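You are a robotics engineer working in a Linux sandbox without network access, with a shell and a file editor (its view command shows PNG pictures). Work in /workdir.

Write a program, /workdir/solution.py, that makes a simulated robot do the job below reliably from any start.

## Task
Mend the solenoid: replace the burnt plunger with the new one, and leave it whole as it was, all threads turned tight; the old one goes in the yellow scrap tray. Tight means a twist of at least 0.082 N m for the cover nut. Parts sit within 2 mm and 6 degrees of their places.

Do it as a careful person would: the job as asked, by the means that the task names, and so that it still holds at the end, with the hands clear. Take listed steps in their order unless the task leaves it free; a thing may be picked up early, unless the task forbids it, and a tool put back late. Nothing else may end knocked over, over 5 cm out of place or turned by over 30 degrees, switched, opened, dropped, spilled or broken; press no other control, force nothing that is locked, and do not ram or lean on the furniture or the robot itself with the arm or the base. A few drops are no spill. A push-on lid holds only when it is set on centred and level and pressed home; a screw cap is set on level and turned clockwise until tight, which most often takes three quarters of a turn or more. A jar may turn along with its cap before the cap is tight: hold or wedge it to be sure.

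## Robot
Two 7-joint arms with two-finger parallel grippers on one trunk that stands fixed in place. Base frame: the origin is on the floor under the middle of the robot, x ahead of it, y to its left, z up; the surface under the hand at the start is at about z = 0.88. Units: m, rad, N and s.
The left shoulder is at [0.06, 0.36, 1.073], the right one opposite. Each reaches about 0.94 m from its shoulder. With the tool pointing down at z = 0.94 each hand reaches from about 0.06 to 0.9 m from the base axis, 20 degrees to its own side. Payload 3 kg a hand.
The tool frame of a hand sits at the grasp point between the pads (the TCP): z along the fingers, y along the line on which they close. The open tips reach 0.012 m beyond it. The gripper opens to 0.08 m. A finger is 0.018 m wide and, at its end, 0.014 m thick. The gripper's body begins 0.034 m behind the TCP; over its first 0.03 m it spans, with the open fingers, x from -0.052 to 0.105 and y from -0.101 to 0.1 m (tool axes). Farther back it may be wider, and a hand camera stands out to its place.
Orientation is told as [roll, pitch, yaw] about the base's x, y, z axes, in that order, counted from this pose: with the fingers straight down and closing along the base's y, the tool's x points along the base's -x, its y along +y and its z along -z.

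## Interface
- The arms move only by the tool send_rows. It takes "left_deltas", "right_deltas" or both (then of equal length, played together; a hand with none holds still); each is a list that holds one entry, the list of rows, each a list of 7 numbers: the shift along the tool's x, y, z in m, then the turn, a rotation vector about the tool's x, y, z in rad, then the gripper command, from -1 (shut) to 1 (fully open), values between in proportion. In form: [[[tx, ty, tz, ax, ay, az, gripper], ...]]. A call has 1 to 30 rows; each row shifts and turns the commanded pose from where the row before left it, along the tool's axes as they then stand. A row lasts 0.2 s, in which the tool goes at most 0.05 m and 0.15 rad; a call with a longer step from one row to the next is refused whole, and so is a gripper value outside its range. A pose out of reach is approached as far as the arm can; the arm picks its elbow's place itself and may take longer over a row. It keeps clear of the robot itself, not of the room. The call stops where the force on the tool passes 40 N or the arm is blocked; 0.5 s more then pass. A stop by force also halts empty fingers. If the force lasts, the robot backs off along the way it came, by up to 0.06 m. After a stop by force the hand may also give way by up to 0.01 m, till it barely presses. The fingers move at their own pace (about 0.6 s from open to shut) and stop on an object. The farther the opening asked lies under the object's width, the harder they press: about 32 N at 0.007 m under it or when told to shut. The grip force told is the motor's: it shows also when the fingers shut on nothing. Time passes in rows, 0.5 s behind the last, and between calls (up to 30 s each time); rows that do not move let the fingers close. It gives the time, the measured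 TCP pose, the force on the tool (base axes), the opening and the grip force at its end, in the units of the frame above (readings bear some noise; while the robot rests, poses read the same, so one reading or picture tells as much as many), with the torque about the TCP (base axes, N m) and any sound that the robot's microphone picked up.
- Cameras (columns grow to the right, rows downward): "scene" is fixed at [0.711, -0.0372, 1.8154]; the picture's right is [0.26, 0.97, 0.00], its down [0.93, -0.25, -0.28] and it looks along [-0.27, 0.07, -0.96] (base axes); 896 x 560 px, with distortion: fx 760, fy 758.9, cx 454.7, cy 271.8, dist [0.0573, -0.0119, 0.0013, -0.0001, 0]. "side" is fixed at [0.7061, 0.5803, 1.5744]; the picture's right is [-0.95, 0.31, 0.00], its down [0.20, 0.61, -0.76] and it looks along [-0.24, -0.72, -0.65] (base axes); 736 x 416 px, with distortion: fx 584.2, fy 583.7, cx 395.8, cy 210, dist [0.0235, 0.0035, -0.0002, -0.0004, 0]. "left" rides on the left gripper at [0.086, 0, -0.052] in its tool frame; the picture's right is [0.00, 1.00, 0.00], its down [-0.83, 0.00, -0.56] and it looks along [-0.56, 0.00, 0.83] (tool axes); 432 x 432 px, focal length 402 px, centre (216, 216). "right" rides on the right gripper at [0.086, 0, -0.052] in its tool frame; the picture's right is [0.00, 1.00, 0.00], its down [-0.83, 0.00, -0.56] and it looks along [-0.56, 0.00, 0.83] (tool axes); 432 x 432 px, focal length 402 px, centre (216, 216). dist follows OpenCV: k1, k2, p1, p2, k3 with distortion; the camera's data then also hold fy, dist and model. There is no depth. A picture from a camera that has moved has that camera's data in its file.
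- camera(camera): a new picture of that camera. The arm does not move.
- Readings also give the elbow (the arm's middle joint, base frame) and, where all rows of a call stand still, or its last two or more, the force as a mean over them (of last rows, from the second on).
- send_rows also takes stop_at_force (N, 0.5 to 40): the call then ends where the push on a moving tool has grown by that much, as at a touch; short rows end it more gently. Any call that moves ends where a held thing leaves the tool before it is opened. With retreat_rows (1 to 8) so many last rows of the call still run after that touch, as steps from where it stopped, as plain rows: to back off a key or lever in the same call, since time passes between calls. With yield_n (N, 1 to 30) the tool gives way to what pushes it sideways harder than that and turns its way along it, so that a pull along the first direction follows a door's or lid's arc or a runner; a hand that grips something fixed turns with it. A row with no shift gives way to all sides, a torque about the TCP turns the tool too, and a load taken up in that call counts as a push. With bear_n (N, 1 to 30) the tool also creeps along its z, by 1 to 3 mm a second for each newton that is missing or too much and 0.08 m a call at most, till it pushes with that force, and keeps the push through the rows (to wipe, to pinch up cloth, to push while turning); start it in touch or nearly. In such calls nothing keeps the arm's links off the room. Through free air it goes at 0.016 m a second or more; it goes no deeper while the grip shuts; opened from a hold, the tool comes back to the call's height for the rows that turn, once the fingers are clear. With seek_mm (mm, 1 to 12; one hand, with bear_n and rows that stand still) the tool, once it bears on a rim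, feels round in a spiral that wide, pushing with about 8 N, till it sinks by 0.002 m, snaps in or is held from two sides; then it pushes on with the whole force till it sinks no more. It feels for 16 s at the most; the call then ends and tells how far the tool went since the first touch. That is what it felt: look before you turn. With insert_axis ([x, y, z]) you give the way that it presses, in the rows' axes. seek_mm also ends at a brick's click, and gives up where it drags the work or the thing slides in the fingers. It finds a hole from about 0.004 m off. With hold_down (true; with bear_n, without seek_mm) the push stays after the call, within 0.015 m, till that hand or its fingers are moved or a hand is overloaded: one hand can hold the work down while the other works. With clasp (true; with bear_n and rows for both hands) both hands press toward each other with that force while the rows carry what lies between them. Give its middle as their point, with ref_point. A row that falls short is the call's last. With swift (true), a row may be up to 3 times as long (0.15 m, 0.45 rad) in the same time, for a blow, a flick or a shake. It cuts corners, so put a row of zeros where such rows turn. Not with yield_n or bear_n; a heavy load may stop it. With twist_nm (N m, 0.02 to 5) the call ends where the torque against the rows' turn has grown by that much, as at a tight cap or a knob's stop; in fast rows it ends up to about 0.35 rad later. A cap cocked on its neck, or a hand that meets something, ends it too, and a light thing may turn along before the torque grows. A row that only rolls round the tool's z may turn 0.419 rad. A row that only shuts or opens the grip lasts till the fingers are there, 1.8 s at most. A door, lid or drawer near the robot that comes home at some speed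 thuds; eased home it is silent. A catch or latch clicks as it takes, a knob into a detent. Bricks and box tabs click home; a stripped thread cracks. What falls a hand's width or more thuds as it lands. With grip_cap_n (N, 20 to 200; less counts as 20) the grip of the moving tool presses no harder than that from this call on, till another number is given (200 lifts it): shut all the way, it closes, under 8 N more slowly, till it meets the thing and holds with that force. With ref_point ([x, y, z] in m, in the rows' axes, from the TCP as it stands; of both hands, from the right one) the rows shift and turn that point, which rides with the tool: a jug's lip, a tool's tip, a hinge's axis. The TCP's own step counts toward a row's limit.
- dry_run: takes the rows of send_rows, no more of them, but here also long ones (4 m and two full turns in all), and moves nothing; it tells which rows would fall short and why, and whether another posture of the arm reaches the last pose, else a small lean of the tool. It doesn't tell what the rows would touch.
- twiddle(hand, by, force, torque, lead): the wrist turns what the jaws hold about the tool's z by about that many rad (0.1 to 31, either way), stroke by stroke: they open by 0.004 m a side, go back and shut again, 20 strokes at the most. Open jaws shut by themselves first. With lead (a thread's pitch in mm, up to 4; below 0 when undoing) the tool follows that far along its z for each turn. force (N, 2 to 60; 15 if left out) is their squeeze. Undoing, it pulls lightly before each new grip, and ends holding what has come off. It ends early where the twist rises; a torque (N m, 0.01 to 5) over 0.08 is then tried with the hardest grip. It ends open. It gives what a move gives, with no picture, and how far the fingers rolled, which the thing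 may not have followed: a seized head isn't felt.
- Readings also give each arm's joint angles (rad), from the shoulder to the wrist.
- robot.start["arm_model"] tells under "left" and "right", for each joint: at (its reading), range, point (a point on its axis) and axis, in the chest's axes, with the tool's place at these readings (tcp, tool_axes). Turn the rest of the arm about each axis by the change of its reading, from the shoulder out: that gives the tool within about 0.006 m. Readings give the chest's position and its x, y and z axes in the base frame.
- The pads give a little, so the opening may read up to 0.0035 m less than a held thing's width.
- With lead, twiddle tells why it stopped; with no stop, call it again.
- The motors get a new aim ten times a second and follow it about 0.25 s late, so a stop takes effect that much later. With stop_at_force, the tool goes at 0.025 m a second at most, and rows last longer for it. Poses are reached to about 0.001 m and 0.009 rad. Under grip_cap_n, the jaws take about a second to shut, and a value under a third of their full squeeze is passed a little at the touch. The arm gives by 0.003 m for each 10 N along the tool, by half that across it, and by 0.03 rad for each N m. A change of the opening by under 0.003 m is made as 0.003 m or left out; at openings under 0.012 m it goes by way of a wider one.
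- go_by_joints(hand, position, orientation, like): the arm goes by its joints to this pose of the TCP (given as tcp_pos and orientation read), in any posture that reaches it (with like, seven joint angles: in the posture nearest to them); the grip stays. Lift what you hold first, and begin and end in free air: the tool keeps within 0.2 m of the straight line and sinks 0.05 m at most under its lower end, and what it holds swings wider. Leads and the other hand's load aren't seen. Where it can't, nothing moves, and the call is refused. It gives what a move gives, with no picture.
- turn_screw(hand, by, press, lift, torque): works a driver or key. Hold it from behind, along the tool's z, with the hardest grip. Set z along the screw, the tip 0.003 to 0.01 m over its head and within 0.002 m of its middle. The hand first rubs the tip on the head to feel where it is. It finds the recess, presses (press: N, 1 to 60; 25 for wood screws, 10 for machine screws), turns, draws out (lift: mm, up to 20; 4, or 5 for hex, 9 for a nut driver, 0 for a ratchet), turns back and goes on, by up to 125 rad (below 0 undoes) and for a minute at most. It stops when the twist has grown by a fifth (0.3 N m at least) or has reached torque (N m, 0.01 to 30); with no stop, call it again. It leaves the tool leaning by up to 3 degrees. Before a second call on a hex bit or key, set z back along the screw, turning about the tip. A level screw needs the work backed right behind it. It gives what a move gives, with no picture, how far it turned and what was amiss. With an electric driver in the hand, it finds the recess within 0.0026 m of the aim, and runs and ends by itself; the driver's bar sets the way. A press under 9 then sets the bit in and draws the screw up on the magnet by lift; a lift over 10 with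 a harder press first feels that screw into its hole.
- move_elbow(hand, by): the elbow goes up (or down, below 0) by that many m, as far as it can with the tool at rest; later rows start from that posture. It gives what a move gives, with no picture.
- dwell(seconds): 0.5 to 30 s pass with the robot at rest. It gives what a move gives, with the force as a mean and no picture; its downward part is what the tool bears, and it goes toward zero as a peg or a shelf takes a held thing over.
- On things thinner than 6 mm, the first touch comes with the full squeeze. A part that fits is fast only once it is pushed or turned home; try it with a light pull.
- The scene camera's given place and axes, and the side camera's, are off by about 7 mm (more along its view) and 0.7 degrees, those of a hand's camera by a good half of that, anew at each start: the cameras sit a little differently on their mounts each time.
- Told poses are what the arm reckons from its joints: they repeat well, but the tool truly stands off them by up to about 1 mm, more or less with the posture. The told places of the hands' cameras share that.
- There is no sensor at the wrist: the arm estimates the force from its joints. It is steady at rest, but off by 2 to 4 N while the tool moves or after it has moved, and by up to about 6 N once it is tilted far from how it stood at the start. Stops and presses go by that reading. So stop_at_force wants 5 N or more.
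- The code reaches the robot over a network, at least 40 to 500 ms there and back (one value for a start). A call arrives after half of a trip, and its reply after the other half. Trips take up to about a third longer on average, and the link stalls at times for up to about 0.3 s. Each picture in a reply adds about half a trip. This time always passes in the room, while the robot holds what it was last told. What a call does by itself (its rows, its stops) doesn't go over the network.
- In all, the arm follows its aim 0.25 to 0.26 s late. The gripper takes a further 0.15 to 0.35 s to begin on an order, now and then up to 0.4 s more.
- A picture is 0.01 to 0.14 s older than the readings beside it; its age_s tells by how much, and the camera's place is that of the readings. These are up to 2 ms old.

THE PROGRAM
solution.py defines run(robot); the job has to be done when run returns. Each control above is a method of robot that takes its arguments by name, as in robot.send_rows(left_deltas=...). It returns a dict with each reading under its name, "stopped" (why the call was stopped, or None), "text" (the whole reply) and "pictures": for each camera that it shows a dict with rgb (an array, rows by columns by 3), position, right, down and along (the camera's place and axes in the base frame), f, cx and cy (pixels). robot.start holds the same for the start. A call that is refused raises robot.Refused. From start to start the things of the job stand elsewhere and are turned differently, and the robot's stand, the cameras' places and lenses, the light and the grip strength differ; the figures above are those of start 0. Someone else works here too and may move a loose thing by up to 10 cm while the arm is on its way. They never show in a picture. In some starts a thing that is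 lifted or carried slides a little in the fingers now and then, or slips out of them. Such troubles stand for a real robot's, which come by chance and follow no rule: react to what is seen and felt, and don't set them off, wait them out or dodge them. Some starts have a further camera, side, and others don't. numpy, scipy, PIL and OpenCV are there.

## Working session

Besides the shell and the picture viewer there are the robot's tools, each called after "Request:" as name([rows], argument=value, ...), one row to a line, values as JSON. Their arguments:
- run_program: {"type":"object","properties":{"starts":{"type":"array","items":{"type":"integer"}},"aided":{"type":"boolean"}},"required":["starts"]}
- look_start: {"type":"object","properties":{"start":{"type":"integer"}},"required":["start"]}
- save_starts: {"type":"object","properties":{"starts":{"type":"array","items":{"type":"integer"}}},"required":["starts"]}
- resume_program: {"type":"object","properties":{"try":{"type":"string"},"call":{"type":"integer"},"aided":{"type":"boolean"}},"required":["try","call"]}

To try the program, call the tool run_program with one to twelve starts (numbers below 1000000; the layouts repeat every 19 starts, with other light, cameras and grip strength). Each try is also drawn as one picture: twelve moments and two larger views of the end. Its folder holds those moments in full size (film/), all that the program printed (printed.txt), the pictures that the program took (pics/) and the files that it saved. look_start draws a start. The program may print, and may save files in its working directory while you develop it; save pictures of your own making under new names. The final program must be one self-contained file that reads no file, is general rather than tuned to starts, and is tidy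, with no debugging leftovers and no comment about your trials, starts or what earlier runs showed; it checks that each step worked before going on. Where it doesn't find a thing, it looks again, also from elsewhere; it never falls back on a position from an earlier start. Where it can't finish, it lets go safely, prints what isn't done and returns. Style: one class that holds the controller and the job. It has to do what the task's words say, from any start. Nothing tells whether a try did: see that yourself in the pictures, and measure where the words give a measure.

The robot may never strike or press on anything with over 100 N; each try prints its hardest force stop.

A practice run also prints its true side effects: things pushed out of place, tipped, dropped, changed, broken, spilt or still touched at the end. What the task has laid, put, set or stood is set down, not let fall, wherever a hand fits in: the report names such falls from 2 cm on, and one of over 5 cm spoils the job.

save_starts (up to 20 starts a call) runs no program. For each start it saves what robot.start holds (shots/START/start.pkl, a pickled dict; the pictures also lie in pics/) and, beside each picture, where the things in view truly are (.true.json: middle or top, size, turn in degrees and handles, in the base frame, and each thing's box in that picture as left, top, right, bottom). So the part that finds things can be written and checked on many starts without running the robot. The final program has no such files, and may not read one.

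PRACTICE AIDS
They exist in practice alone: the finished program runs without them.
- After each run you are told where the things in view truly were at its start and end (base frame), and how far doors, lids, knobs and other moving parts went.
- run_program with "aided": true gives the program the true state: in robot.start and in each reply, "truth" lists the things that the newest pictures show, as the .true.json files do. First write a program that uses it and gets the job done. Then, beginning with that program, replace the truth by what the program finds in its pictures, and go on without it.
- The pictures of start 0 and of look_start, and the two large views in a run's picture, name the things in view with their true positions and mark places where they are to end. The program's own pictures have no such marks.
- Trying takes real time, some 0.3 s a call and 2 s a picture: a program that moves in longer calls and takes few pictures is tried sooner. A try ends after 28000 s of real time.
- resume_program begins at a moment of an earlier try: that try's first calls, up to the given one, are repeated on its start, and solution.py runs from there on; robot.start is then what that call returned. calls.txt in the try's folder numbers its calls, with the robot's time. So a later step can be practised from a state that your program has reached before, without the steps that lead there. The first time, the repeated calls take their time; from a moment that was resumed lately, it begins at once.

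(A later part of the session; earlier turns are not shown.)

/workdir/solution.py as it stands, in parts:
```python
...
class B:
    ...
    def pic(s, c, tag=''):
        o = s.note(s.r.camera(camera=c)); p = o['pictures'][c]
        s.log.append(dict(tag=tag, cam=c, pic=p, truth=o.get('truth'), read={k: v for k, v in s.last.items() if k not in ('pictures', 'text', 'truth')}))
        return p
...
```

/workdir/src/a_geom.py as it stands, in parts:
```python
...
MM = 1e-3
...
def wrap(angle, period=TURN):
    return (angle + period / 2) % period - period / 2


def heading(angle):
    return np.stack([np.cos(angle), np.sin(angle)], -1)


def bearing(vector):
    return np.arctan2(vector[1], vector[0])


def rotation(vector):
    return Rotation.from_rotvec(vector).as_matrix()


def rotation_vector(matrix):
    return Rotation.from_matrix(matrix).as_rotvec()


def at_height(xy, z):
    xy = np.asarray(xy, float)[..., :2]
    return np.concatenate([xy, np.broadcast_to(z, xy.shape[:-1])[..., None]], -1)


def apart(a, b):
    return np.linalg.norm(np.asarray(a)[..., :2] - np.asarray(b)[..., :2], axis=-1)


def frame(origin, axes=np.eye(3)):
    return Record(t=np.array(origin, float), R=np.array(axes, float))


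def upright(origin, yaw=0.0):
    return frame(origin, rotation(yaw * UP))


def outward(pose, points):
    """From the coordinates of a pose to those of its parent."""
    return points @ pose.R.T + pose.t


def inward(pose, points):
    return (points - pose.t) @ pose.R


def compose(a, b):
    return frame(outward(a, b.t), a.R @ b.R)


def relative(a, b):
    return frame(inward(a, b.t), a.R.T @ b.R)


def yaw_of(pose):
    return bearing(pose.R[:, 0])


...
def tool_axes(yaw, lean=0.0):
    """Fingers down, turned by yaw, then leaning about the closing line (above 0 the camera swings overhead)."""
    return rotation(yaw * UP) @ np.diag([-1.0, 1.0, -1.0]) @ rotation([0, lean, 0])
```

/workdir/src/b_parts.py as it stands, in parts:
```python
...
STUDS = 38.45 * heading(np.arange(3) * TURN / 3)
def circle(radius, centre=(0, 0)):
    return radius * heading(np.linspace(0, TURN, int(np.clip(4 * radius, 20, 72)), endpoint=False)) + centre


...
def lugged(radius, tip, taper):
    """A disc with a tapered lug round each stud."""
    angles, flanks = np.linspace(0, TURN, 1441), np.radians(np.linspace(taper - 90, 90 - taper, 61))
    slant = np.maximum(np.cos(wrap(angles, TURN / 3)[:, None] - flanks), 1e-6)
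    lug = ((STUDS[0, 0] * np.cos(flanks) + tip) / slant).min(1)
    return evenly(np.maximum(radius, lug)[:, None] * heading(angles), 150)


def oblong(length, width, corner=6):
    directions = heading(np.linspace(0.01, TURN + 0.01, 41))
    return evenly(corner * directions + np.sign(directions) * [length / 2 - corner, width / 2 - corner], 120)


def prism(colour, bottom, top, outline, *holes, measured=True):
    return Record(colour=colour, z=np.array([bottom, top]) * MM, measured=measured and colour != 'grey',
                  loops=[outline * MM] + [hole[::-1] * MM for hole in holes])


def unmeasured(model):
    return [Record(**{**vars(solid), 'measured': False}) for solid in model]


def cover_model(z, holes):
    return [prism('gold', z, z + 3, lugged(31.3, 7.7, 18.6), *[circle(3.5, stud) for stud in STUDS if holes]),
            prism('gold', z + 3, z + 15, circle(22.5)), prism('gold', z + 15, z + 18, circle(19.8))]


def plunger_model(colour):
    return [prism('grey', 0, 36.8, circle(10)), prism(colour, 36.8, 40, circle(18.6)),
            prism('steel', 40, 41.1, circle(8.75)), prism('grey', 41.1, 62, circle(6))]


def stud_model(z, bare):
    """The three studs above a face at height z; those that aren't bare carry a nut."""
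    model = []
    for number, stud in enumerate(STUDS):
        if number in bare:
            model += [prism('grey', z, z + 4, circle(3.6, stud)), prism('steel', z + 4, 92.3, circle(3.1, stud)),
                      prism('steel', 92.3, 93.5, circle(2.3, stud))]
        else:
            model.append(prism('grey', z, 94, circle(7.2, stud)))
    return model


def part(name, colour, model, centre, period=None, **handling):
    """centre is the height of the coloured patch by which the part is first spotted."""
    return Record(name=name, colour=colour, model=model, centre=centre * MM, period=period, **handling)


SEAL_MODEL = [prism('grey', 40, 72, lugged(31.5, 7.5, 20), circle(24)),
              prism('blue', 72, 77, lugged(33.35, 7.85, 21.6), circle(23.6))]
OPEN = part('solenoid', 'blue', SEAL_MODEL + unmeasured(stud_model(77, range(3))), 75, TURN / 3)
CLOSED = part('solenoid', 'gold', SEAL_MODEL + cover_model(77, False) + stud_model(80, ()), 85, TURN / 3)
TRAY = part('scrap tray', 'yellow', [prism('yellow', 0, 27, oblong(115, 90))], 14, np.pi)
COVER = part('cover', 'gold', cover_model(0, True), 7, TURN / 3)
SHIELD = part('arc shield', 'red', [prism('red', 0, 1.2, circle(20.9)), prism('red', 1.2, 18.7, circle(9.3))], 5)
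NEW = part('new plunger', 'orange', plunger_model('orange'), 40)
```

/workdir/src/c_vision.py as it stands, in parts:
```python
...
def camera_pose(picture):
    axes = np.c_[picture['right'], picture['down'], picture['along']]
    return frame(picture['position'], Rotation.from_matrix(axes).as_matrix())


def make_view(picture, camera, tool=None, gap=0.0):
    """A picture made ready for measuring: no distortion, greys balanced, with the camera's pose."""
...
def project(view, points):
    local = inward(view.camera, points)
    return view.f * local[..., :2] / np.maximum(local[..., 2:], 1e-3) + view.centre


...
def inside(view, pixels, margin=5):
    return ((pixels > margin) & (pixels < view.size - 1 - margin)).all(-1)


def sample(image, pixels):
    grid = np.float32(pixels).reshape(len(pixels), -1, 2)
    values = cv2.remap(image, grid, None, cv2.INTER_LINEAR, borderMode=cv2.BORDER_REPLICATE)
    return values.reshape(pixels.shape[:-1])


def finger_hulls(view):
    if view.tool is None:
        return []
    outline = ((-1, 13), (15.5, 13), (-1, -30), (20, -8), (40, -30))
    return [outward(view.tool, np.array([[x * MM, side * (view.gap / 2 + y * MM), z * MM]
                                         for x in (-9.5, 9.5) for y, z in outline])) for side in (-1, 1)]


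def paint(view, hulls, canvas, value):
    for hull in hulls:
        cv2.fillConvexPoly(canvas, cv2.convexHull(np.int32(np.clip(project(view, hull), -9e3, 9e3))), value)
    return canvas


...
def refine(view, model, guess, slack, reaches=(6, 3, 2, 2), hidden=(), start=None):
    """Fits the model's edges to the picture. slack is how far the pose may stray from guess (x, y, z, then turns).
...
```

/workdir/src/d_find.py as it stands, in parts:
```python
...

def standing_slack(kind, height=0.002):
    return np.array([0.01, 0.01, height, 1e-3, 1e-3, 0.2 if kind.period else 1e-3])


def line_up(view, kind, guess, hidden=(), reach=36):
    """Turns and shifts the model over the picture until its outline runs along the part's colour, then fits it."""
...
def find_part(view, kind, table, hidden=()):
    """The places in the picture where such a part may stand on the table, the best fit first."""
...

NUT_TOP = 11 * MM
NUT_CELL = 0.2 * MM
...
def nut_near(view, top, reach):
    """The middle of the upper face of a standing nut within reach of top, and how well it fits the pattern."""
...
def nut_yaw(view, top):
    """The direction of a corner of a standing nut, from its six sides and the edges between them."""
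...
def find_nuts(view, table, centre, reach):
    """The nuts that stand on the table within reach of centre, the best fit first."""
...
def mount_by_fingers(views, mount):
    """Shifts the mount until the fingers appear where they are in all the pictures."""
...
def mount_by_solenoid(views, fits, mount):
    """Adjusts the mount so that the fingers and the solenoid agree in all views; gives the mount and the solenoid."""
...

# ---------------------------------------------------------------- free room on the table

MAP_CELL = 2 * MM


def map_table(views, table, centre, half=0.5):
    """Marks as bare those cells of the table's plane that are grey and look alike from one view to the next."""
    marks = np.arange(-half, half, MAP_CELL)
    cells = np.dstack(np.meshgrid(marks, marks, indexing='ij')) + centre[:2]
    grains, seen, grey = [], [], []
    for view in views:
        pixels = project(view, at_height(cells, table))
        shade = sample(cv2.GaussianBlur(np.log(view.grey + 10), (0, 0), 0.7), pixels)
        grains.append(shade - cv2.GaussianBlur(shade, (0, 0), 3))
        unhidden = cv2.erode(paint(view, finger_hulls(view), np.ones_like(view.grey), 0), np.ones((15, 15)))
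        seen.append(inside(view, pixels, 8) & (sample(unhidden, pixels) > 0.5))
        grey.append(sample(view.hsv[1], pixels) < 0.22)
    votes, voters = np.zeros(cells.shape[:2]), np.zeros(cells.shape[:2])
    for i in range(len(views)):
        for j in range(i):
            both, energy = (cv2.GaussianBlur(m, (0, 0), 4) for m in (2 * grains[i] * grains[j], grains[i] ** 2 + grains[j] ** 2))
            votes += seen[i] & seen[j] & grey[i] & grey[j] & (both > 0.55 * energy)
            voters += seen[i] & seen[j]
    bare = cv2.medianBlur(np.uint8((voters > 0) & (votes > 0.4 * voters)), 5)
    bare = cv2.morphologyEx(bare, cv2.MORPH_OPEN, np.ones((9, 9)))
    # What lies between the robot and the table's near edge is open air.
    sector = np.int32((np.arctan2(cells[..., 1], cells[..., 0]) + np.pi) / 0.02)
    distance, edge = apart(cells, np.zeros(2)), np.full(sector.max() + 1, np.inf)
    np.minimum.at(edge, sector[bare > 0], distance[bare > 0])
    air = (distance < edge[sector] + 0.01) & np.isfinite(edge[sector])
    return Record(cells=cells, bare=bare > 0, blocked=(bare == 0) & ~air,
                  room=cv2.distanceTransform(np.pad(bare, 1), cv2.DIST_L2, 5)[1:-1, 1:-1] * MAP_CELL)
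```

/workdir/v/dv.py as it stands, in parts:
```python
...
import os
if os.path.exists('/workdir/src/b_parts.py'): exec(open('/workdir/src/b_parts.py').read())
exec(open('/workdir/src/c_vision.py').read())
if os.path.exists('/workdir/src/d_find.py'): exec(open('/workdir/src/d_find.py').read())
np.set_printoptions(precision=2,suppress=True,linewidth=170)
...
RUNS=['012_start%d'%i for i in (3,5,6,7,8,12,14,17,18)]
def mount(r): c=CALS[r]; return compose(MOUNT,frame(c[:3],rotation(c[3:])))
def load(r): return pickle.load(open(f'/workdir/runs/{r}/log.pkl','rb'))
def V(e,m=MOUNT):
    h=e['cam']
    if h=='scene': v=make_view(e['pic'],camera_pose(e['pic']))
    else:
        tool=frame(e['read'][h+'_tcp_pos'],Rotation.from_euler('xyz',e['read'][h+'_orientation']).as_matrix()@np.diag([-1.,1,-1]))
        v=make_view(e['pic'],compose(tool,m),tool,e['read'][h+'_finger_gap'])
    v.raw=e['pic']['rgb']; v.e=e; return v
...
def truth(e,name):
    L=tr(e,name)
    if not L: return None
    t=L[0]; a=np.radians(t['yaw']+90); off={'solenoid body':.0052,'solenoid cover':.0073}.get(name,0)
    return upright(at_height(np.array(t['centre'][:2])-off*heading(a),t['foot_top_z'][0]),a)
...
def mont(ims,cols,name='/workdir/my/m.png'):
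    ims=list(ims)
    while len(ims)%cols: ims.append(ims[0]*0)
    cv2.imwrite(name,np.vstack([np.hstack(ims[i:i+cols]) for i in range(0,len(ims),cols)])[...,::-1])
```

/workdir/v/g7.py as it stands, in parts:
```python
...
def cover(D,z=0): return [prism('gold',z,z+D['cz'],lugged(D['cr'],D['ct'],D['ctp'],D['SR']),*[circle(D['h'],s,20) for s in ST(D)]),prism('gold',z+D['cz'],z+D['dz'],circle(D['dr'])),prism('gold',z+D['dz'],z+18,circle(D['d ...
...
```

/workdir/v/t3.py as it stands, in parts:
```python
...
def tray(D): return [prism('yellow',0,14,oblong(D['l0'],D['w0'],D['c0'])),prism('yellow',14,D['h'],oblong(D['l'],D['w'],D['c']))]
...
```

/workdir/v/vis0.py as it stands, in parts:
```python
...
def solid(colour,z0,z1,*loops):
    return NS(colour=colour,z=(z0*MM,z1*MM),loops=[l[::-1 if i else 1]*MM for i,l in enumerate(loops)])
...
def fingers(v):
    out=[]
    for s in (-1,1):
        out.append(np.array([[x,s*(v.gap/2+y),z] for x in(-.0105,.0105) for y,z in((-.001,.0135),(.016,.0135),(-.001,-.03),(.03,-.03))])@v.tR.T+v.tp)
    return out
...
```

```bash
cd /workdir/v; cat > u3.py <<'E'
from dv import *
s=pickle.load(open('/workdir/shots/0/start.pkl','rb')); print([k for k in s if not k.startswith('right')]); print(s['pictures']['left'].keys())
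D=[]
for r in RUNS:
    for e in load(r)[1:]:
        R=e['read']; p=np.array(R['left_tcp_pos']); y=R['left_orientation'][2]; az=bearing(p[:2]-[.06,.36]); j=R['left_joint angles']
        if abs(R['left_orientation'][0])+abs(R['left_orientation'][1])<.05: D.append([wrap(y-az-j[6]),j[6],apart(p,[.06,.36]),az])
D=np.array(D); print('yaw-az-j7',D[:,0].min(),np.percentile(D[:,0],[5,50,95]),D[:,0].max(),'j7',D[:,1].min(),D[:,1].max())
print([ (j['range']) for j in s['arm_model']['left']['joints']] if 'joints' in s['arm_model']['left'] else s['arm_model']['left'].keys())
def meet(vs,ps):
    A=np.zeros((3,3)); b=np.zeros(3)
    for v,p in zip(vs,ps):
        d=p-v.camera.t; d/=np.linalg.norm(d); M=np.eye(3)-np.outer(d,d); A+=M; b+=M@p
    return np.linalg.solve(A,b)
for r in RUNS:
    log=load(r)
    for i,e in enumerate(log):
        if e['tag']=='at cover nut':
            vs=[V(x,mount(r)) for x in log[i-2:i+2]]; t=at_height(vs[2].tool.t,.891); F=[nut_near(v,t,.004) for v in vs]; P=[f[0] for f in F]
            print(r[4:],'q',np.array([f[1] for f in F]),'z far-at %.2f over-at %.2f far-over %.2f'%tuple((meet([vs[a],vs[b]],[P[a],P[b]])[2]-.891)*1e3 for a,b in((0,2),(1,2),(0,1))),'xy',np.array([inward(vs[2].tool,p)[:2]*1e3 for p in P]).T.ravel())
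import json,glob
for k in range(19):
    T=json.load(open(glob.glob(f'/workdir/shots/{k}/**/*scene.true.json',recursive=True)[0])); T=T if isinstance(T,list) else T['things']
    c=[t for t in T if t['name']=='solenoid body'][0]['centre']; L=[(round(float(apart(t['centre'],c)),2),t['name'],t['foot_top_z'][1]) for t in T if t.get('foot_top_z',[0,0])[1]>.985]
    if L and min(L)[0]<.25: print(k,min(L))
E
python u3.py
```

```text
['stopped', 'text', 'time', 'left_tcp_pos', 'left_orientation', 'left_contact_force', 'left_ft_torque', 'left_finger_gap', 'left_grip_force', 'left_joint angles', 'left_elbow', 'chest position', 'chest axes', 'pictures', 'arm_model']
dict_keys(['position', 'right', 'down', 'along', 'f', 'cx', 'cy', 'age_s', 'rgb'])
yaw-az-j7 -0.4013654321450124 [-0.26 -0.04  0.06] 0.21155170634883458 j7 -3.004 1.641
dict_keys(['at', 'range', 'point', 'axis', 'slides', 'tcp', 'tool_axes'])
start3 q [0.91 0.86 0.65 0.64] z far-at -1.21 over-at -1.31 far-over -1.10 xy [-0.22  0.19  0.78  0.4  -0.39 -0.2  -0.42  0.19]
start3 q [0.91 0.85 0.57 0.58] z far-at -1.69 over-at -2.07 far-over -1.14 xy [-1.24 -0.79  0.17 -0.41 -0.77  0.6  -0.63 -0.01]
start5 q [0.91 0.89 0.71 0.69] z far-at -1.82 over-at -2.45 far-over -1.11 xy [-1.26 -0.86  0.14 -0.05  0.02 -0.01 -0.03  0.37]
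start6 q [0.91 0.83 0.58 0.56] z far-at 0.00 over-at -0.00 far-over 0.02 xy [ 0.22  0.22  0.22  0.02 -0.02  0.58  0.38  0.58]
start8 q [0.91 0.87 0.71 0.72] z far-at -0.83 over-at -0.35 far-over -1.42 xy [1.01 1.61 1.81 1.6  0.98 0.96 0.77 0.37]
start8 q [0.92 0.89 0.66 0.72] z far-at -1.67 over-at -1.13 far-over -2.32 xy [1.01 2.02 2.62 2.62 0.4  0.56 0.56 0.36]
start8 q [0.91 0.85 0.7  0.65] z far-at -1.23 over-at -1.03 far-over -1.43 xy [-0.2   0.39  1.    0.99  0.81  0.4   1.19  0.39]
start12 q [0.9  0.84 0.58 0.56] z far-at -0.91 over-at -1.23 far-over -0.52 xy [ 1.    1.21  1.81  1.81 -0.6  -0.59 -0.59  0.61]
start17 q [0.9  0.84 0.66 0.76] z far-at -1.84 over-at -2.04 far-over -1.57 xy [2.36 2.95 3.96 3.8  1.48 1.69 1.53 0.32]
start17 q [0.89 0.85 0.68 0.75] z far-at -2.47 over-at -2.36 far-over -2.60 xy [1.32 2.33 3.53 3.19 1.67 1.89 1.94 0.32]
start17 q [0.91 0.84 0.7  0.73] z far-at -1.58 over-at -1.19 far-over -2.07 xy [0.54 1.36 1.96 2.58 1.23 1.06 1.28 0.5 ]
13 (0.23, 'ribbed pulley', 1.029)
```

```bash
cd /workdir/v; cat > u4.py <<'E'
from dv import *
ims=[]
for r in RUNS:
    log=load(r)
    for i,e in enumerate(log):
        if e['tag']=='at cover nut':
            vs=[V(x,mount(r)) for x in (log[i-2],log[i-1],log[i+1])]; t=at_height(vs[2].tool.t,.891)
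            for v,w in zip(vs,(20,27,36)):
                p,q=nut_near(v,t,.004); u=project(v,p); c=np.int32(u+.5)
                im=cv2.resize(v.raw[c[1]-w-w//3:c[1]+w-w//3,c[0]-w:c[0]+w],(216,216),interpolation=cv2.INTER_CUBIC); k=108/w
                for s in project(v,p+at_height(circle(3.25)*MM,0)): cv2.circle(im,tuple(np.int32((s-c+[w,w+w//3]+.5)*k)),1,(255,0,255),-1)
                ims.append(im)
            if r[-1] in '387': break
mont(ims[:18],6)
E
python u4.py
```

```text
(no output)
```

View /workdir/my/m.png

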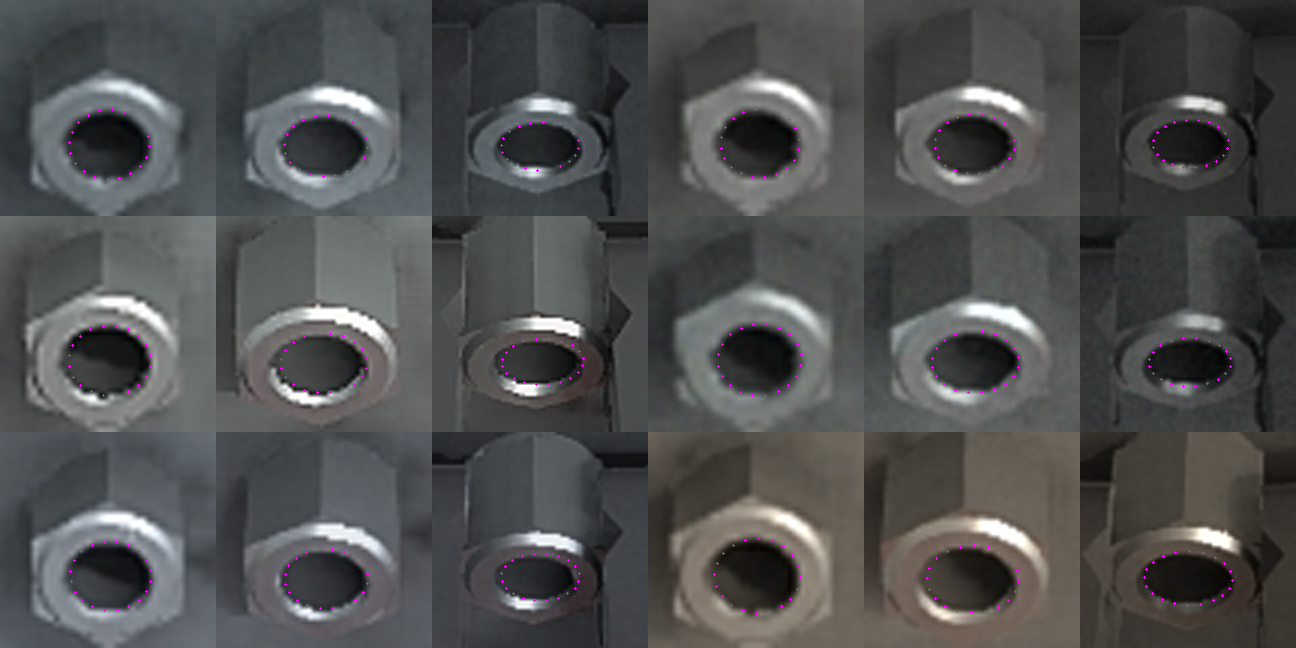

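```bash
cd /workdir; python - <<'E'
s=open('src/d_find.py').read()
i=s.index('# ---------------------------------------------------------------- free room')
s=s[:i]+'''# ---------------------------------------------------------------- free room on the table

MAP_CELL = 2 * MM


def map_value(layer, corner, points):
    return sample(np.float32(layer), ((points[..., :2] - corner) / MAP_CELL)[..., ::-1])


def bare_table(views, cells):
    """The cells that are grey and look alike from one view to the next, and for each view those it shows so."""
    grains, seen, grey = [], [], []
    for view in views:
        pixels = project(view, cells)
        shade = sample(cv2.GaussianBlur(np.log(view.grey + 10), (0, 0), 0.7), pixels)
        grains.append(shade - cv2.GaussianBlur(shade, (0, 0), 3))
        unhidden = cv2.erode(paint(view, finger_hulls(view), np.ones_like(view.grey), 0), np.ones((15, 15)))
        seen.append(inside(view, pixels, 8) & (sample(unhidden, pixels) > 0.5))
        grey.append(sample(view.hsv[1], pixels) < 0.22)
    votes, voters = np.zeros((2, len(views), *cells.shape[:2]), np.float32)
    for i in range(len(views)):
        for j in range(max(i - 3, 0), i):
            both, energy = (cv2.GaussianBlur(m, (0, 0), 4) for m in (2 * grains[i] * grains[j], grains[i] ** 2 + grains[j] ** 2))
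            votes[[i, j]] += seen[i] & seen[j] & grey[i] & grey[j] & (both > 0.55 * energy)
            voters[[i, j]] += seen[i] & seen[j]
    bare = cv2.medianBlur(np.uint8(votes.sum(0) > 0.3 * voters.sum(0)), 5)
    bare = cv2.morphologyEx(bare, cv2.MORPH_OPEN, np.ones((9, 9))) > 0
    return bare, bare & (votes > 0)


def map_table(views, table, centre, half=0.5):
    """For each cell, the bare room round it and the height above which some view looks through to bare table."""
    marks = np.arange(-half, half, MAP_CELL)
    cells = at_height(np.dstack(np.meshgrid(marks, marks, indexing='ij')) + centre[:2], table)
    corner = cells[0, 0, :2]
    bare, shown = bare_table(views, cells)
    # What lies between the robot and the table's near edge is open air.
    sector = np.int32((np.arctan2(cells[..., 1], cells[..., 0]) + np.pi) / 0.02)
    distance, edge = apart(cells, np.zeros(2)), np.full(sector.max() + 1, np.inf)
    np.minimum.at(edge, sector[bare], distance[bare])
    air = (distance < edge[sector] + 0.01) & np.isfinite(edge[sector])
    heights = np.full(bare.shape, 0.2, np.float32)
    for level in (0.12, 0.09, 0.045):
        for view, mask in zip(views, shown):
            eye = view.camera.t
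            behind = eye + (cells - eye) * (eye[2] - table) / (eye[2] - table - level)
            heights[map_value(mask, corner, behind) > 0.5] = level
    heights[bare | air] = 0.0
    room = cv2.distanceTransform(np.pad(np.uint8(bare), 1), cv2.DIST_L2, 5)[1:-1, 1:-1] * MAP_CELL
    return Record(cells=cells, corner=corner, room=room, heights=cv2.medianBlur(heights, 5))
'''
s=s.replace('NUT_TOP = 11 * MM','NUT_TOP = 10 * MM')
open('src/d_find.py','w').write(s)
E
cat > v/u5.py <<'E'
from dv import *
import time
def mapim(M,views,table):
    top=np.zeros((*M.room.shape,3),np.uint8)
    best=np.full(M.room.shape,9.)
    for v in views:
        px=project(v,M.cells); ok=inside(v,px); d=apart(M.cells,v.camera.t); ok&=d<best; best[ok]=d[ok]
        top[ok]=cv2.remap(v.raw,np.float32(px),None,cv2.INTER_LINEAR)[ok]
    col=np.zeros_like(top); col[M.heights>.15]=(255,0,0); col[(M.heights>.1)&(M.heights<.15)]=(255,128,0); col[(M.heights>.06)&(M.heights<.1)]=(255,255,0); col[(M.heights>.01)&(M.heights<.06)]=(0,255,255); col[M.room>0]=(0,255,0)
    return np.uint8(top*.72+col*.28)
if __name__=='__main__':
    ims=[]
    for r in RUNS:
        log=load(r); vs=[V(e,mount(r)) for e in log if e['tag']=='survey']; c=truth(log[1],'solenoid body').t; t=time.time()
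        M=map_table(vs,.88,c); print(round(time.time()-t,1),end=' '); ims.append(mapim(M,vs,.88)[50:450])
    mont(ims,3)
E
cd v; python u5.py
```

```text
0.4 0.3 0.4 0.4 0.4 0.3 0.3 0.3 0.3 
```

View /workdir/my/m.png

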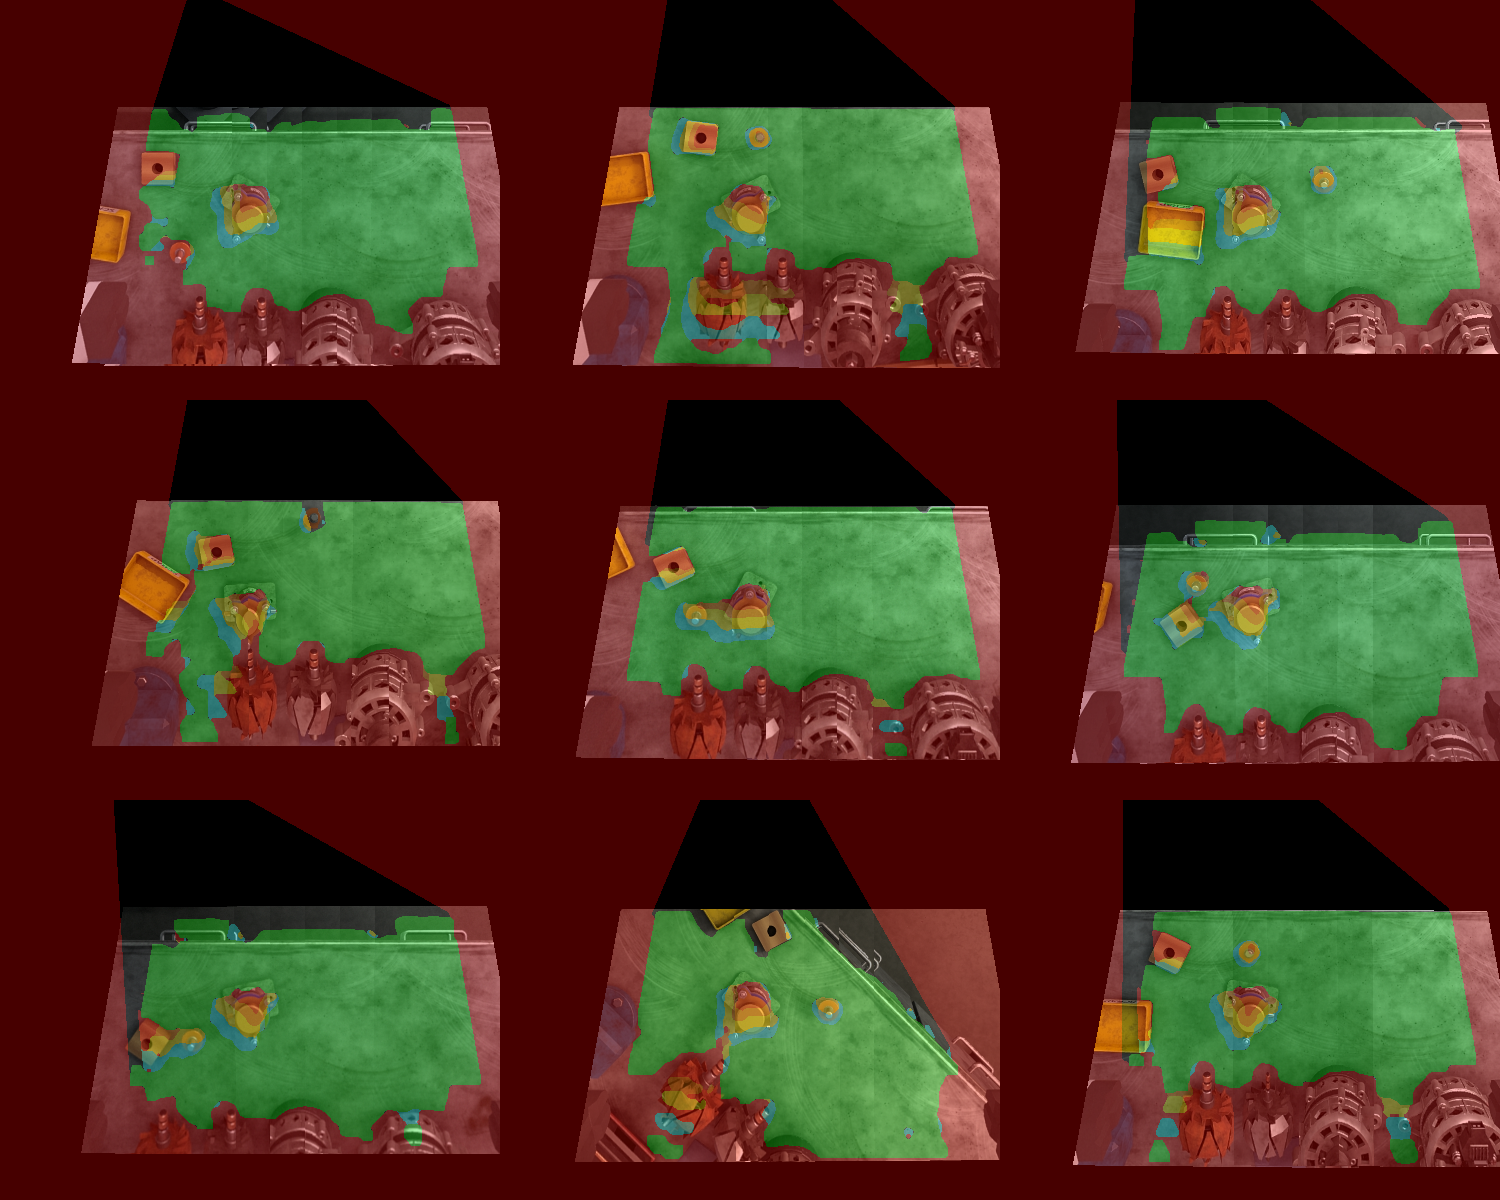

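```bash
cd /workdir; python - <<'E'
import pickle,cv2,numpy as np
ims=[]
for k in (16,17,3):
    s=pickle.load(open(f'shots/{k}/start.pkl','rb')); P=s['pictures']; print(k,s['right_tcp_pos'],s['right_elbow'],s['left_tcp_pos'],list(P))
    row=[cv2.resize(P['scene']['rgb'],(600,375)),cv2.resize(P['side']['rgb'],(600,375)) if 'side' in P else np.zeros((375,600,3),np.uint8),cv2.resize(P['right']['rgb'],(375,375))]
    ims.append(np.hstack(row))
cv2.imwrite('my/m.png',np.vstack(ims)[...,::-1])
A=np.array([pickle.load(open(f'shots/{k}/start.pkl','rb'))['right_tcp_pos']+pickle.load(open(f'shots/{k}/start.pkl','rb'))['left_tcp_pos'] for k in range(19)]); print(A.min(0),A.max(0))
E
```

```text
16 [0.6104, -0.165, 1.1995] [0.1578, -0.3269, 1.3829] [0.4374, 0.2896, 1.1437] ['scene', 'right', 'left', 'side']
17 [0.553, -0.2834, 1.1927] [0.0772, -0.353, 1.399] [0.4865, 0.1746, 1.2312] ['scene', 'right', 'left', 'side']
3 [0.53, -0.112, 1.2434] [0.1069, -0.333, 1.3951] [0.4945, 0.3978, 1.1726] ['scene', 'right', 'left', 'side']
[ 0.4683 -0.2834  1.1372  0.353   0.1746  1.1417] [0.6507 0.0379 1.2455 0.6014 0.4549 1.2452]
```

View /workdir/my/m.png

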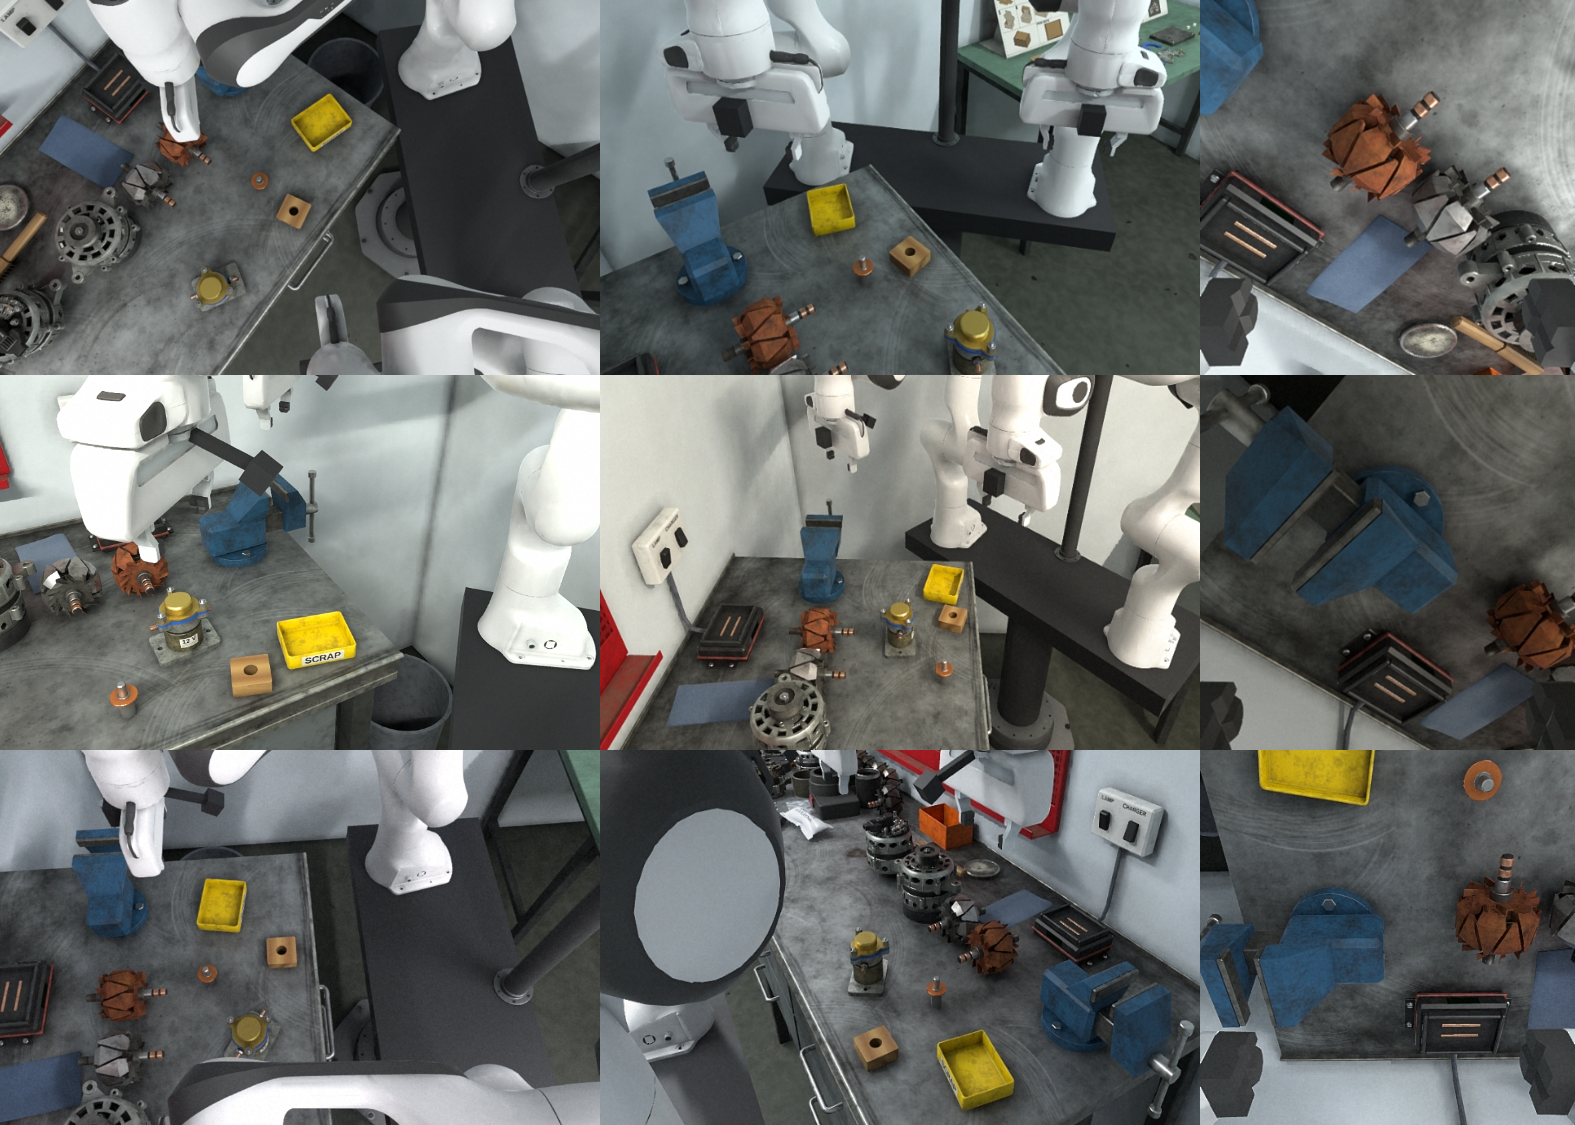

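```bash
cd /workdir/v; cat > u6.py <<'E'
from dv import *
for r in RUNS[:4]:
    log=load(r); M=[relative(V(e).tool,camera_pose(e['pic'])) for e in log[1:60]]
    T=np.array([m.t for m in M])*1e3; A=np.array([rotation_vector(M[0].R.T@m.R) for m in M])*1e3
    print(T.std(0),np.abs(T-np.median(T,0)).max(0),A.std(0),np.abs(A-np.median(A,0)).max(0))
print(log[5]['pic']['position'],log[5]['pic']['along'],log[5]['read']['left_tcp_pos'],log[5]['read']['left_orientation'],log[5]['read']["left joints allow a turn about the tool's z of"])
s=pickle.load(open('/workdir/shots/0/start.pkl','rb')); print(s['arm_model']['left']['range'])
E
python u6.py; grep -A12 "STOP" ../runs/012_start7/printed.txt | cut -c1-220 | head -20; python -c "
import pickle
log=pickle.load(open('/workdir/runs/012_start7/log.pkl','rb'))
for e in log[14:19]: print(e['tag'],e['read']['left_tcp_pos'],e['read']['left_orientation'],e['read']['left_joint angles'],e['read']['stopped'])
"
```

```text
[0.37 0.38 0.25] [0.99 1.3  0.77] [1.18 1.57 1.32] [4.   4.49 5.13]
[0.42 0.43 0.19] [0.84 1.25 0.59] [1.13 1.44 0.96] [3.06 4.03 1.95]
[0.39 0.38 0.26] [0.86 1.06 0.64] [0.93 0.99 0.64] [2.07 3.18 1.65]
[0.57 0.64 0.22] [1.15 1.51 0.6 ] [1.41 1.31 1.33] [3.12 2.51 2.66]
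[0.75 0.15 1.08] [-0.19 -0.53 -0.83] [0.7178, 0.0663, 1.031] [0.002, 0.003, -1.923] [2.443, -3.665]
[[-2.86234, 2.86234], [-1.72788, 1.72788], [-2.86234, 2.86234], [0.10472, 3.03687], [-2.86234, 2.86234], [-0.57596, 3.12414], [-3.64774, 2.07694]]
far stud [0.7364, 0.1016, 1.0191] [-0.005, -0.004, -3.112] [0.026, 0.663, 0.482, 1.312, -0.309, 1.246, -2.592] None
over stud [0.7368, 0.1011, 0.9899] [-0.005, -0.002, -3.108] [0.024, 0.684, 0.473, 1.353, -0.319, 1.183, -2.58] None
at stud [0.7368, 0.1015, 0.9875] [-0.004, -0.004, -3.107] [0.024, 0.688, 0.473, 1.356, -0.321, 1.178, -2.58] stopped in row 1 (left hand): the force on the tool changed by as much as was asked; the commanded pose now lies on the row's line, as far along as the tool got
```

```bash
cd /workdir; python - <<'E'
s=open('src/b_parts.py').read()
i=s.index('def stud_model')
s=s[:i]+'''def stud_model(z, bare):
    """The three studs above a face at height z; those that aren't bare may carry a nut."""
    model = []
    for number, stud in enumerate(STUDS):
        if number in bare:
            model += [prism('grey', z, z + 3, circle(3.6, stud)), prism('steel', z + 3, 92.2, circle(3.1, stud)),
                      prism('steel', 92.2, 94.1, circle(2.1, stud))]
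        else:
            model.append(prism('grey', z, 94, circle(7.2, stud)))
    return model


def part(name, colour, model, period=None, **sizes):
    """A kind of thing. Its origin is the middle of its foot, and period the turn after which it looks the same.

    centre: height of the patch by which it is spotted     grip: height of the TCP when it is picked up
    width: the fingers' gap on it                          room: radius of bare table that it and the fingers need
    home: height of its foot in the solenoid               mouth: height of its foot as it enters
    """
    return Record(name=name, colour=colour, model=model, period=period, **{key: size * MM for key, size in sizes.items()})


SEAL_MODEL = [prism('grey', 40, 72, lugged(31.5, 7.5, 20), circle(24)),
              prism('blue', 72, 77, lugged(33.35, 7.85, 21.6), circle(23.6))]
PLUNGER_SIZES = dict(centre=40, grip=64, width=11, room=35, home=20, mouth=41)
OPEN = part('solenoid', 'blue', SEAL_MODEL + unmeasured(stud_model(77, range(3))), TURN / 3, centre=75)
CLOSED = part('solenoid', 'gold', SEAL_MODEL + cover_model(77, False) + stud_model(80, ()), TURN / 3, centre=85)
TRAY = part('scrap tray', 'yellow', [prism('yellow', 0, 27, oblong(115, 90))], np.pi, centre=14)
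NUT = part('cover nut', None, [prism('grey', 0, 11, circle(7))], TURN / 6,
           centre=10, grip=15.5, width=11.5, room=28, home=86, mouth=94)
COVER = part('cover', 'gold', cover_model(0, True), TURN / 3, centre=7, grip=17.5, width=43.3, room=50, home=77, mouth=94)
SHIELD = part('arc shield', 'red', [prism('red', 0, 1.2, circle(20.9)), prism('red', 1.2, 18.7, circle(9.3))],
              centre=5, grip=22, width=17.8, room=34, home=61, mouth=82)
BURNT = part('burnt plunger', None, plunger_model('grey'), **PLUNGER_SIZES)
NEW = part('new plunger', 'orange', plunger_model('orange'), **PLUNGER_SIZES)
'''
open('src/b_parts.py','w').write(s)
s=open('src/d_find.py').read()
s=s.replace('''NUT_TOP = 10 * MM
NUT_CELL''','''def track(view, kind, pose, hidden=()):
    """The part's pose if it stands about where it did, with its yaw counted on from the old one."""
    fit = refine(view, kind.model, pose, standing_slack(kind), (10, 6, 3, 2), hidden)
    if fit.quality < GOOD_FIT:
        fit = line_up(view, kind, pose, hidden)
    return counted_on(fit, pose, kind) if fit and fit.quality >= GOOD_FIT else None


def counted_on(fit, old, kind):
    turn = yaw_of(old) - yaw_of(fit)
    pose = upright(fit.t, yaw_of(old) - (wrap(turn, kind.period) if kind.period else 0.0))
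    pose.quality = fit.quality
    return pose


def hull(kind, pose):
    return outward(pose, np.vstack([at_height(1.05 * solid.loops[0], z) for solid in kind.model for z in solid.z]))


NUT_CELL''').replace('NUT_TOP','NUT.centre').replace('def standing_slack','GOOD_FIT = 0.55\n\n\ndef standing_slack')
s=s.replace("for level in (0.12, 0.09, 0.045)","for level in (0.115, 0.09, 0.045)").replace("votes.sum(0) > 0.3 * voters.sum(0)","votes.sum(0) > 0.45 * voters.sum(0)")
open('src/d_find.py','w').write(s)
E
cat > src/e_job.py <<'E'

# ---------------------------------------------------------------- the robot

SHOULDER = np.array([0.06, 0.36, 0.0])      # the left one, from the chest
WRIST_REACH = 0.695
ROLL_MIDDLE, ROLL_SPAN = -0.8, 2.55         # the hand's yaws, counted from the way the arm points
PARKING = {'left': (0.40, 0.45, 1.25), 'right': (0.45, -0.40, 1.40)}
UNDERSIDE = np.array([[x, y, -0.034] for x in np.arange(-0.06, 0.121, 0.01) for y in np.arange(-0.11, 0.111, 0.01)
                      if x < 0.055 or abs(y) < 0.045])
CRUISE = 0.16           # height of the TCP over the table between places
ABOVE_SEAL = 0.0915     # lowest height at which the fingers open without catching the seal
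TOUCH = 6.0             # N
SHUT, NUT_OPENING = 0.0, 0.019
STROKE = TURN / 6       # the dome leaves the fingers room for a sixth of a turn
THREAD_STROKES, PITCH = 36, 1 * MM
TIGHT = 0.12            # N m
TRIES = 6
PROBES = [(0, 0), (1, 0), (-1, 0), (0.5, 0.9), (-0.5, -0.9), (0.5, -0.9), (-0.5, 0.9), (0, 0), (2, 0), (-2, 0),
          (1.5, 0.9), (-1.5, -0.9), (1.5, -0.9), (-1.5, 0.9), (0, 1.8), (0, -1.8)]


class Setback(Exception):
    """An attempt went wrong in a way that another may put right."""


class Failure(Exception):
    """A step can't be done."""


def rows_through(pose, goals, opening):
    rows = []
    for goal in goals:
        step = relative(pose, goal)
        shift, turn = np.round(step.t, 4), np.round(rotation_vector(step.R), 4)
        pose = compose(pose, frame(shift, rotation(turn)))
        rows.append(row(opening, shift, turn))
    return rows


def row(opening, shift=(0, 0, 0), turn=(0, 0, 0)):
    return [float(value) for value in (*shift, *turn, np.clip(opening / 0.04 - 1, -1, 1))]


def thing(kind):
    """pose is where it stands on the table (None while it is in the solenoid or in the hand)."""
    return Record(kind=kind, pose=None, spot=None, yaw=None)


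class SolenoidRepair:
    """Does the whole job with the left hand and its camera; the right hand keeps out of the way."""

    def __init__(self, robot):
        self.robot, self.readings = robot, robot.start
        self.shoulder = robot.start['chest position'] + SHOULDER
        self.mount = relative(self.tool(), camera_pose(robot.start['pictures']['left']))
        self.opening = self.readings['left_finger_gap']
        self.table = 0.88
        self.map = self.held = None
        self.solenoid, self.tray, self.cover, self.shield, self.burnt, self.new = map(thing, (CLOSED, TRAY, COVER, SHIELD, BURNT, NEW))
        self.nuts = [thing(NUT) for _ in STUDS]

    # ------------------------------------------------------------ moving

    def tool(self, hand='left'):
        axes = Rotation.from_euler('xyz', self.readings[hand + '_orientation']).as_matrix() @ tool_axes(0.0)
        return frame(self.readings[hand + '_tcp_pos'], axes)

    def azimuth(self, point):
        return bearing(point - self.shoulder)

    def attitude(self):
        """The hand's yaw, counted as far round as the wrist has rolled, and its lean."""
        tool = self.tool()
        rough = self.azimuth(tool.t) + self.readings['left_joint angles'][6]
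        yaw = rough + wrap(bearing(tool.R[:, 1]) - np.pi / 2 - rough)
        return yaw, rotation_vector(tool_axes(yaw).T @ tool.R)[1]

    def reaches(self, position, yaw, lean=0.0, roll=0.0):
        """Whether the arm gets to this pose with so much roll to spare either way."""
        along = tool_axes(yaw, lean)[:, 2]
        arm = position - 0.21 * along - self.shoulder
        across = arm - (arm @ along) * along
        return (np.linalg.norm(arm - 0.088 * across / np.linalg.norm(across)) < WRIST_REACH
                and abs(yaw - self.azimuth(position) - ROLL_MIDDLE) + roll < ROLL_SPAN)

    def send(self, rows, **options):
        """Plays the rows; tells whether they ran to their end. Only a stop that was asked for is no setback."""
        for first in range(0, len(rows), 30):
            self.readings = self.robot.send_rows(left_deltas=[rows[first:first + 30]], **options)
            if self.held and self.readings['left_finger_gap'] < self.held.kind.width - 3 * MM:
                raise Setback(f'the {self.held.kind.name} slipped out of the fingers')
            stopped = self.readings['stopped']
            if stopped and not (options and 'as much as was asked' in stopped):
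                raise Setback(stopped)
            if stopped:
                return False
        return True

    def move(self, position, yaw, lean=0.0, step=0.04, **options):
        """Goes straight there. The way is reckoned from the measured pose, so each move mends the last one's error."""
        start = self.tool()
        here, there = np.r_[start.t, self.attitude()], np.r_[position, yaw, lean]
        count = int(max(np.linalg.norm((there - here)[:3]) / step, np.linalg.norm((there - here)[3:]) / 0.13)) + 1
        goals = [frame(stage[:3], tool_axes(*stage[3:])) for stage in np.linspace(here, there, count + 1)[1:]]
        return self.send(rows_through(start, goals, self.opening), **options)

    def rise(self, height, step=0.02, **options):
        start = self.tool()
        heights = np.linspace(0, height, int(abs(height) / step) + 2)[1:]
        return self.send(rows_through(start, [frame(start.t + z * UP, start.R) for z in heights], self.opening), **options)

    def grip(self, opening):
        self.opening = opening
        self.send([row(opening)])

    def cruising_height(self):
        return self.table + max(CRUISE, 0.115 + self.held.pose.t[2] if self.held else 0.0)

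    def travel(self, position, yaw, lean=0.0, opening=None):
        """Goes over everything on the table to the position, or to cruising height above it."""
        height = self.cruising_height()
        if self.tool().t[2] < height - 0.01:
            self.rise(height - self.tool().t[2])
        self.opening = self.opening if opening is None else opening
        self.move(at_height(position, max(height, position[2])), yaw, lean)

    def park(self):
        self.travel(np.array(PARKING['left']), 0.0)

    def park_right_hand(self):
        start = self.tool('right')
        goals = [frame(point, start.R) for point in np.linspace(start.t, PARKING['right'], 16)[1:]]
        self.readings = self.robot.send_rows(right_deltas=[rows_through(start, goals, self.readings['right_finger_gap'])])

    # ------------------------------------------------------------ choosing places and attitudes

    def crowding(self, position, yaw, lean=0.0):
        """The share of the gripper's underside that may dip into something at this pose."""
        points = outward(frame(position, tool_axes(yaw, lean)), UNDERSIDE)
        heights = map_value(self.map.heights, self.map.corner, points[None])[0]
        for tall, radius, height in ((self.solenoid, 0.055, 0.1), (self.new, 0.025, 0.07)):
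            if tall.pose:
                heights[apart(points, tall.pose.t) < radius] = height
        return (points[:, 2] < self.table + heights).mean()

    def choose_attitude(self, position, yaws, liked, leans=(0.0,), swing=0.0):
        """Of these yaws and leans the one within reach that has most room, and else is nearest to upright and liked."""
        options = [(yaw + turns * TURN, lean) for yaw in wrap(np.array(yaws)) for turns in (-1, 0, 1) for lean in leans]
        options = [(yaw, lean) for yaw, lean in options if self.reaches(position, yaw, lean, swing)
                   and self.reaches(at_height(position, self.table + CRUISE), yaw, lean)]
        if not options:
            raise Failure('it is out of reach')
        return min(options, key=lambda option: 100 * max(self.crowding(position, option[0] + side * swing, option[1]) for side in (-1, 1))
                   + 30 * abs(option[1]) + abs(wrap(option[0] - liked)))

    def spot_is_free(self, item, spot, squeeze=1.0):
        others = [(self.solenoid.pose, 0.06), (self.tray.pose, 0.075)]
        for other in (self.cover, self.shield, self.new, *self.nuts):
            others += [(other.pose or other.spot, other.kind.room)] if other is not item and (other.pose or other.spot) else []
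        grasp = spot.t + item.kind.grip * UP
        return (all(apart(spot.t, pose.t) > squeeze * (item.kind.room + room) for pose, room in others)
                and self.reaches(at_height(spot.t, self.table + 0.19), spot.yaw) and self.reaches(grasp, spot.yaw)
                and self.crowding(grasp, spot.yaw) == 0)

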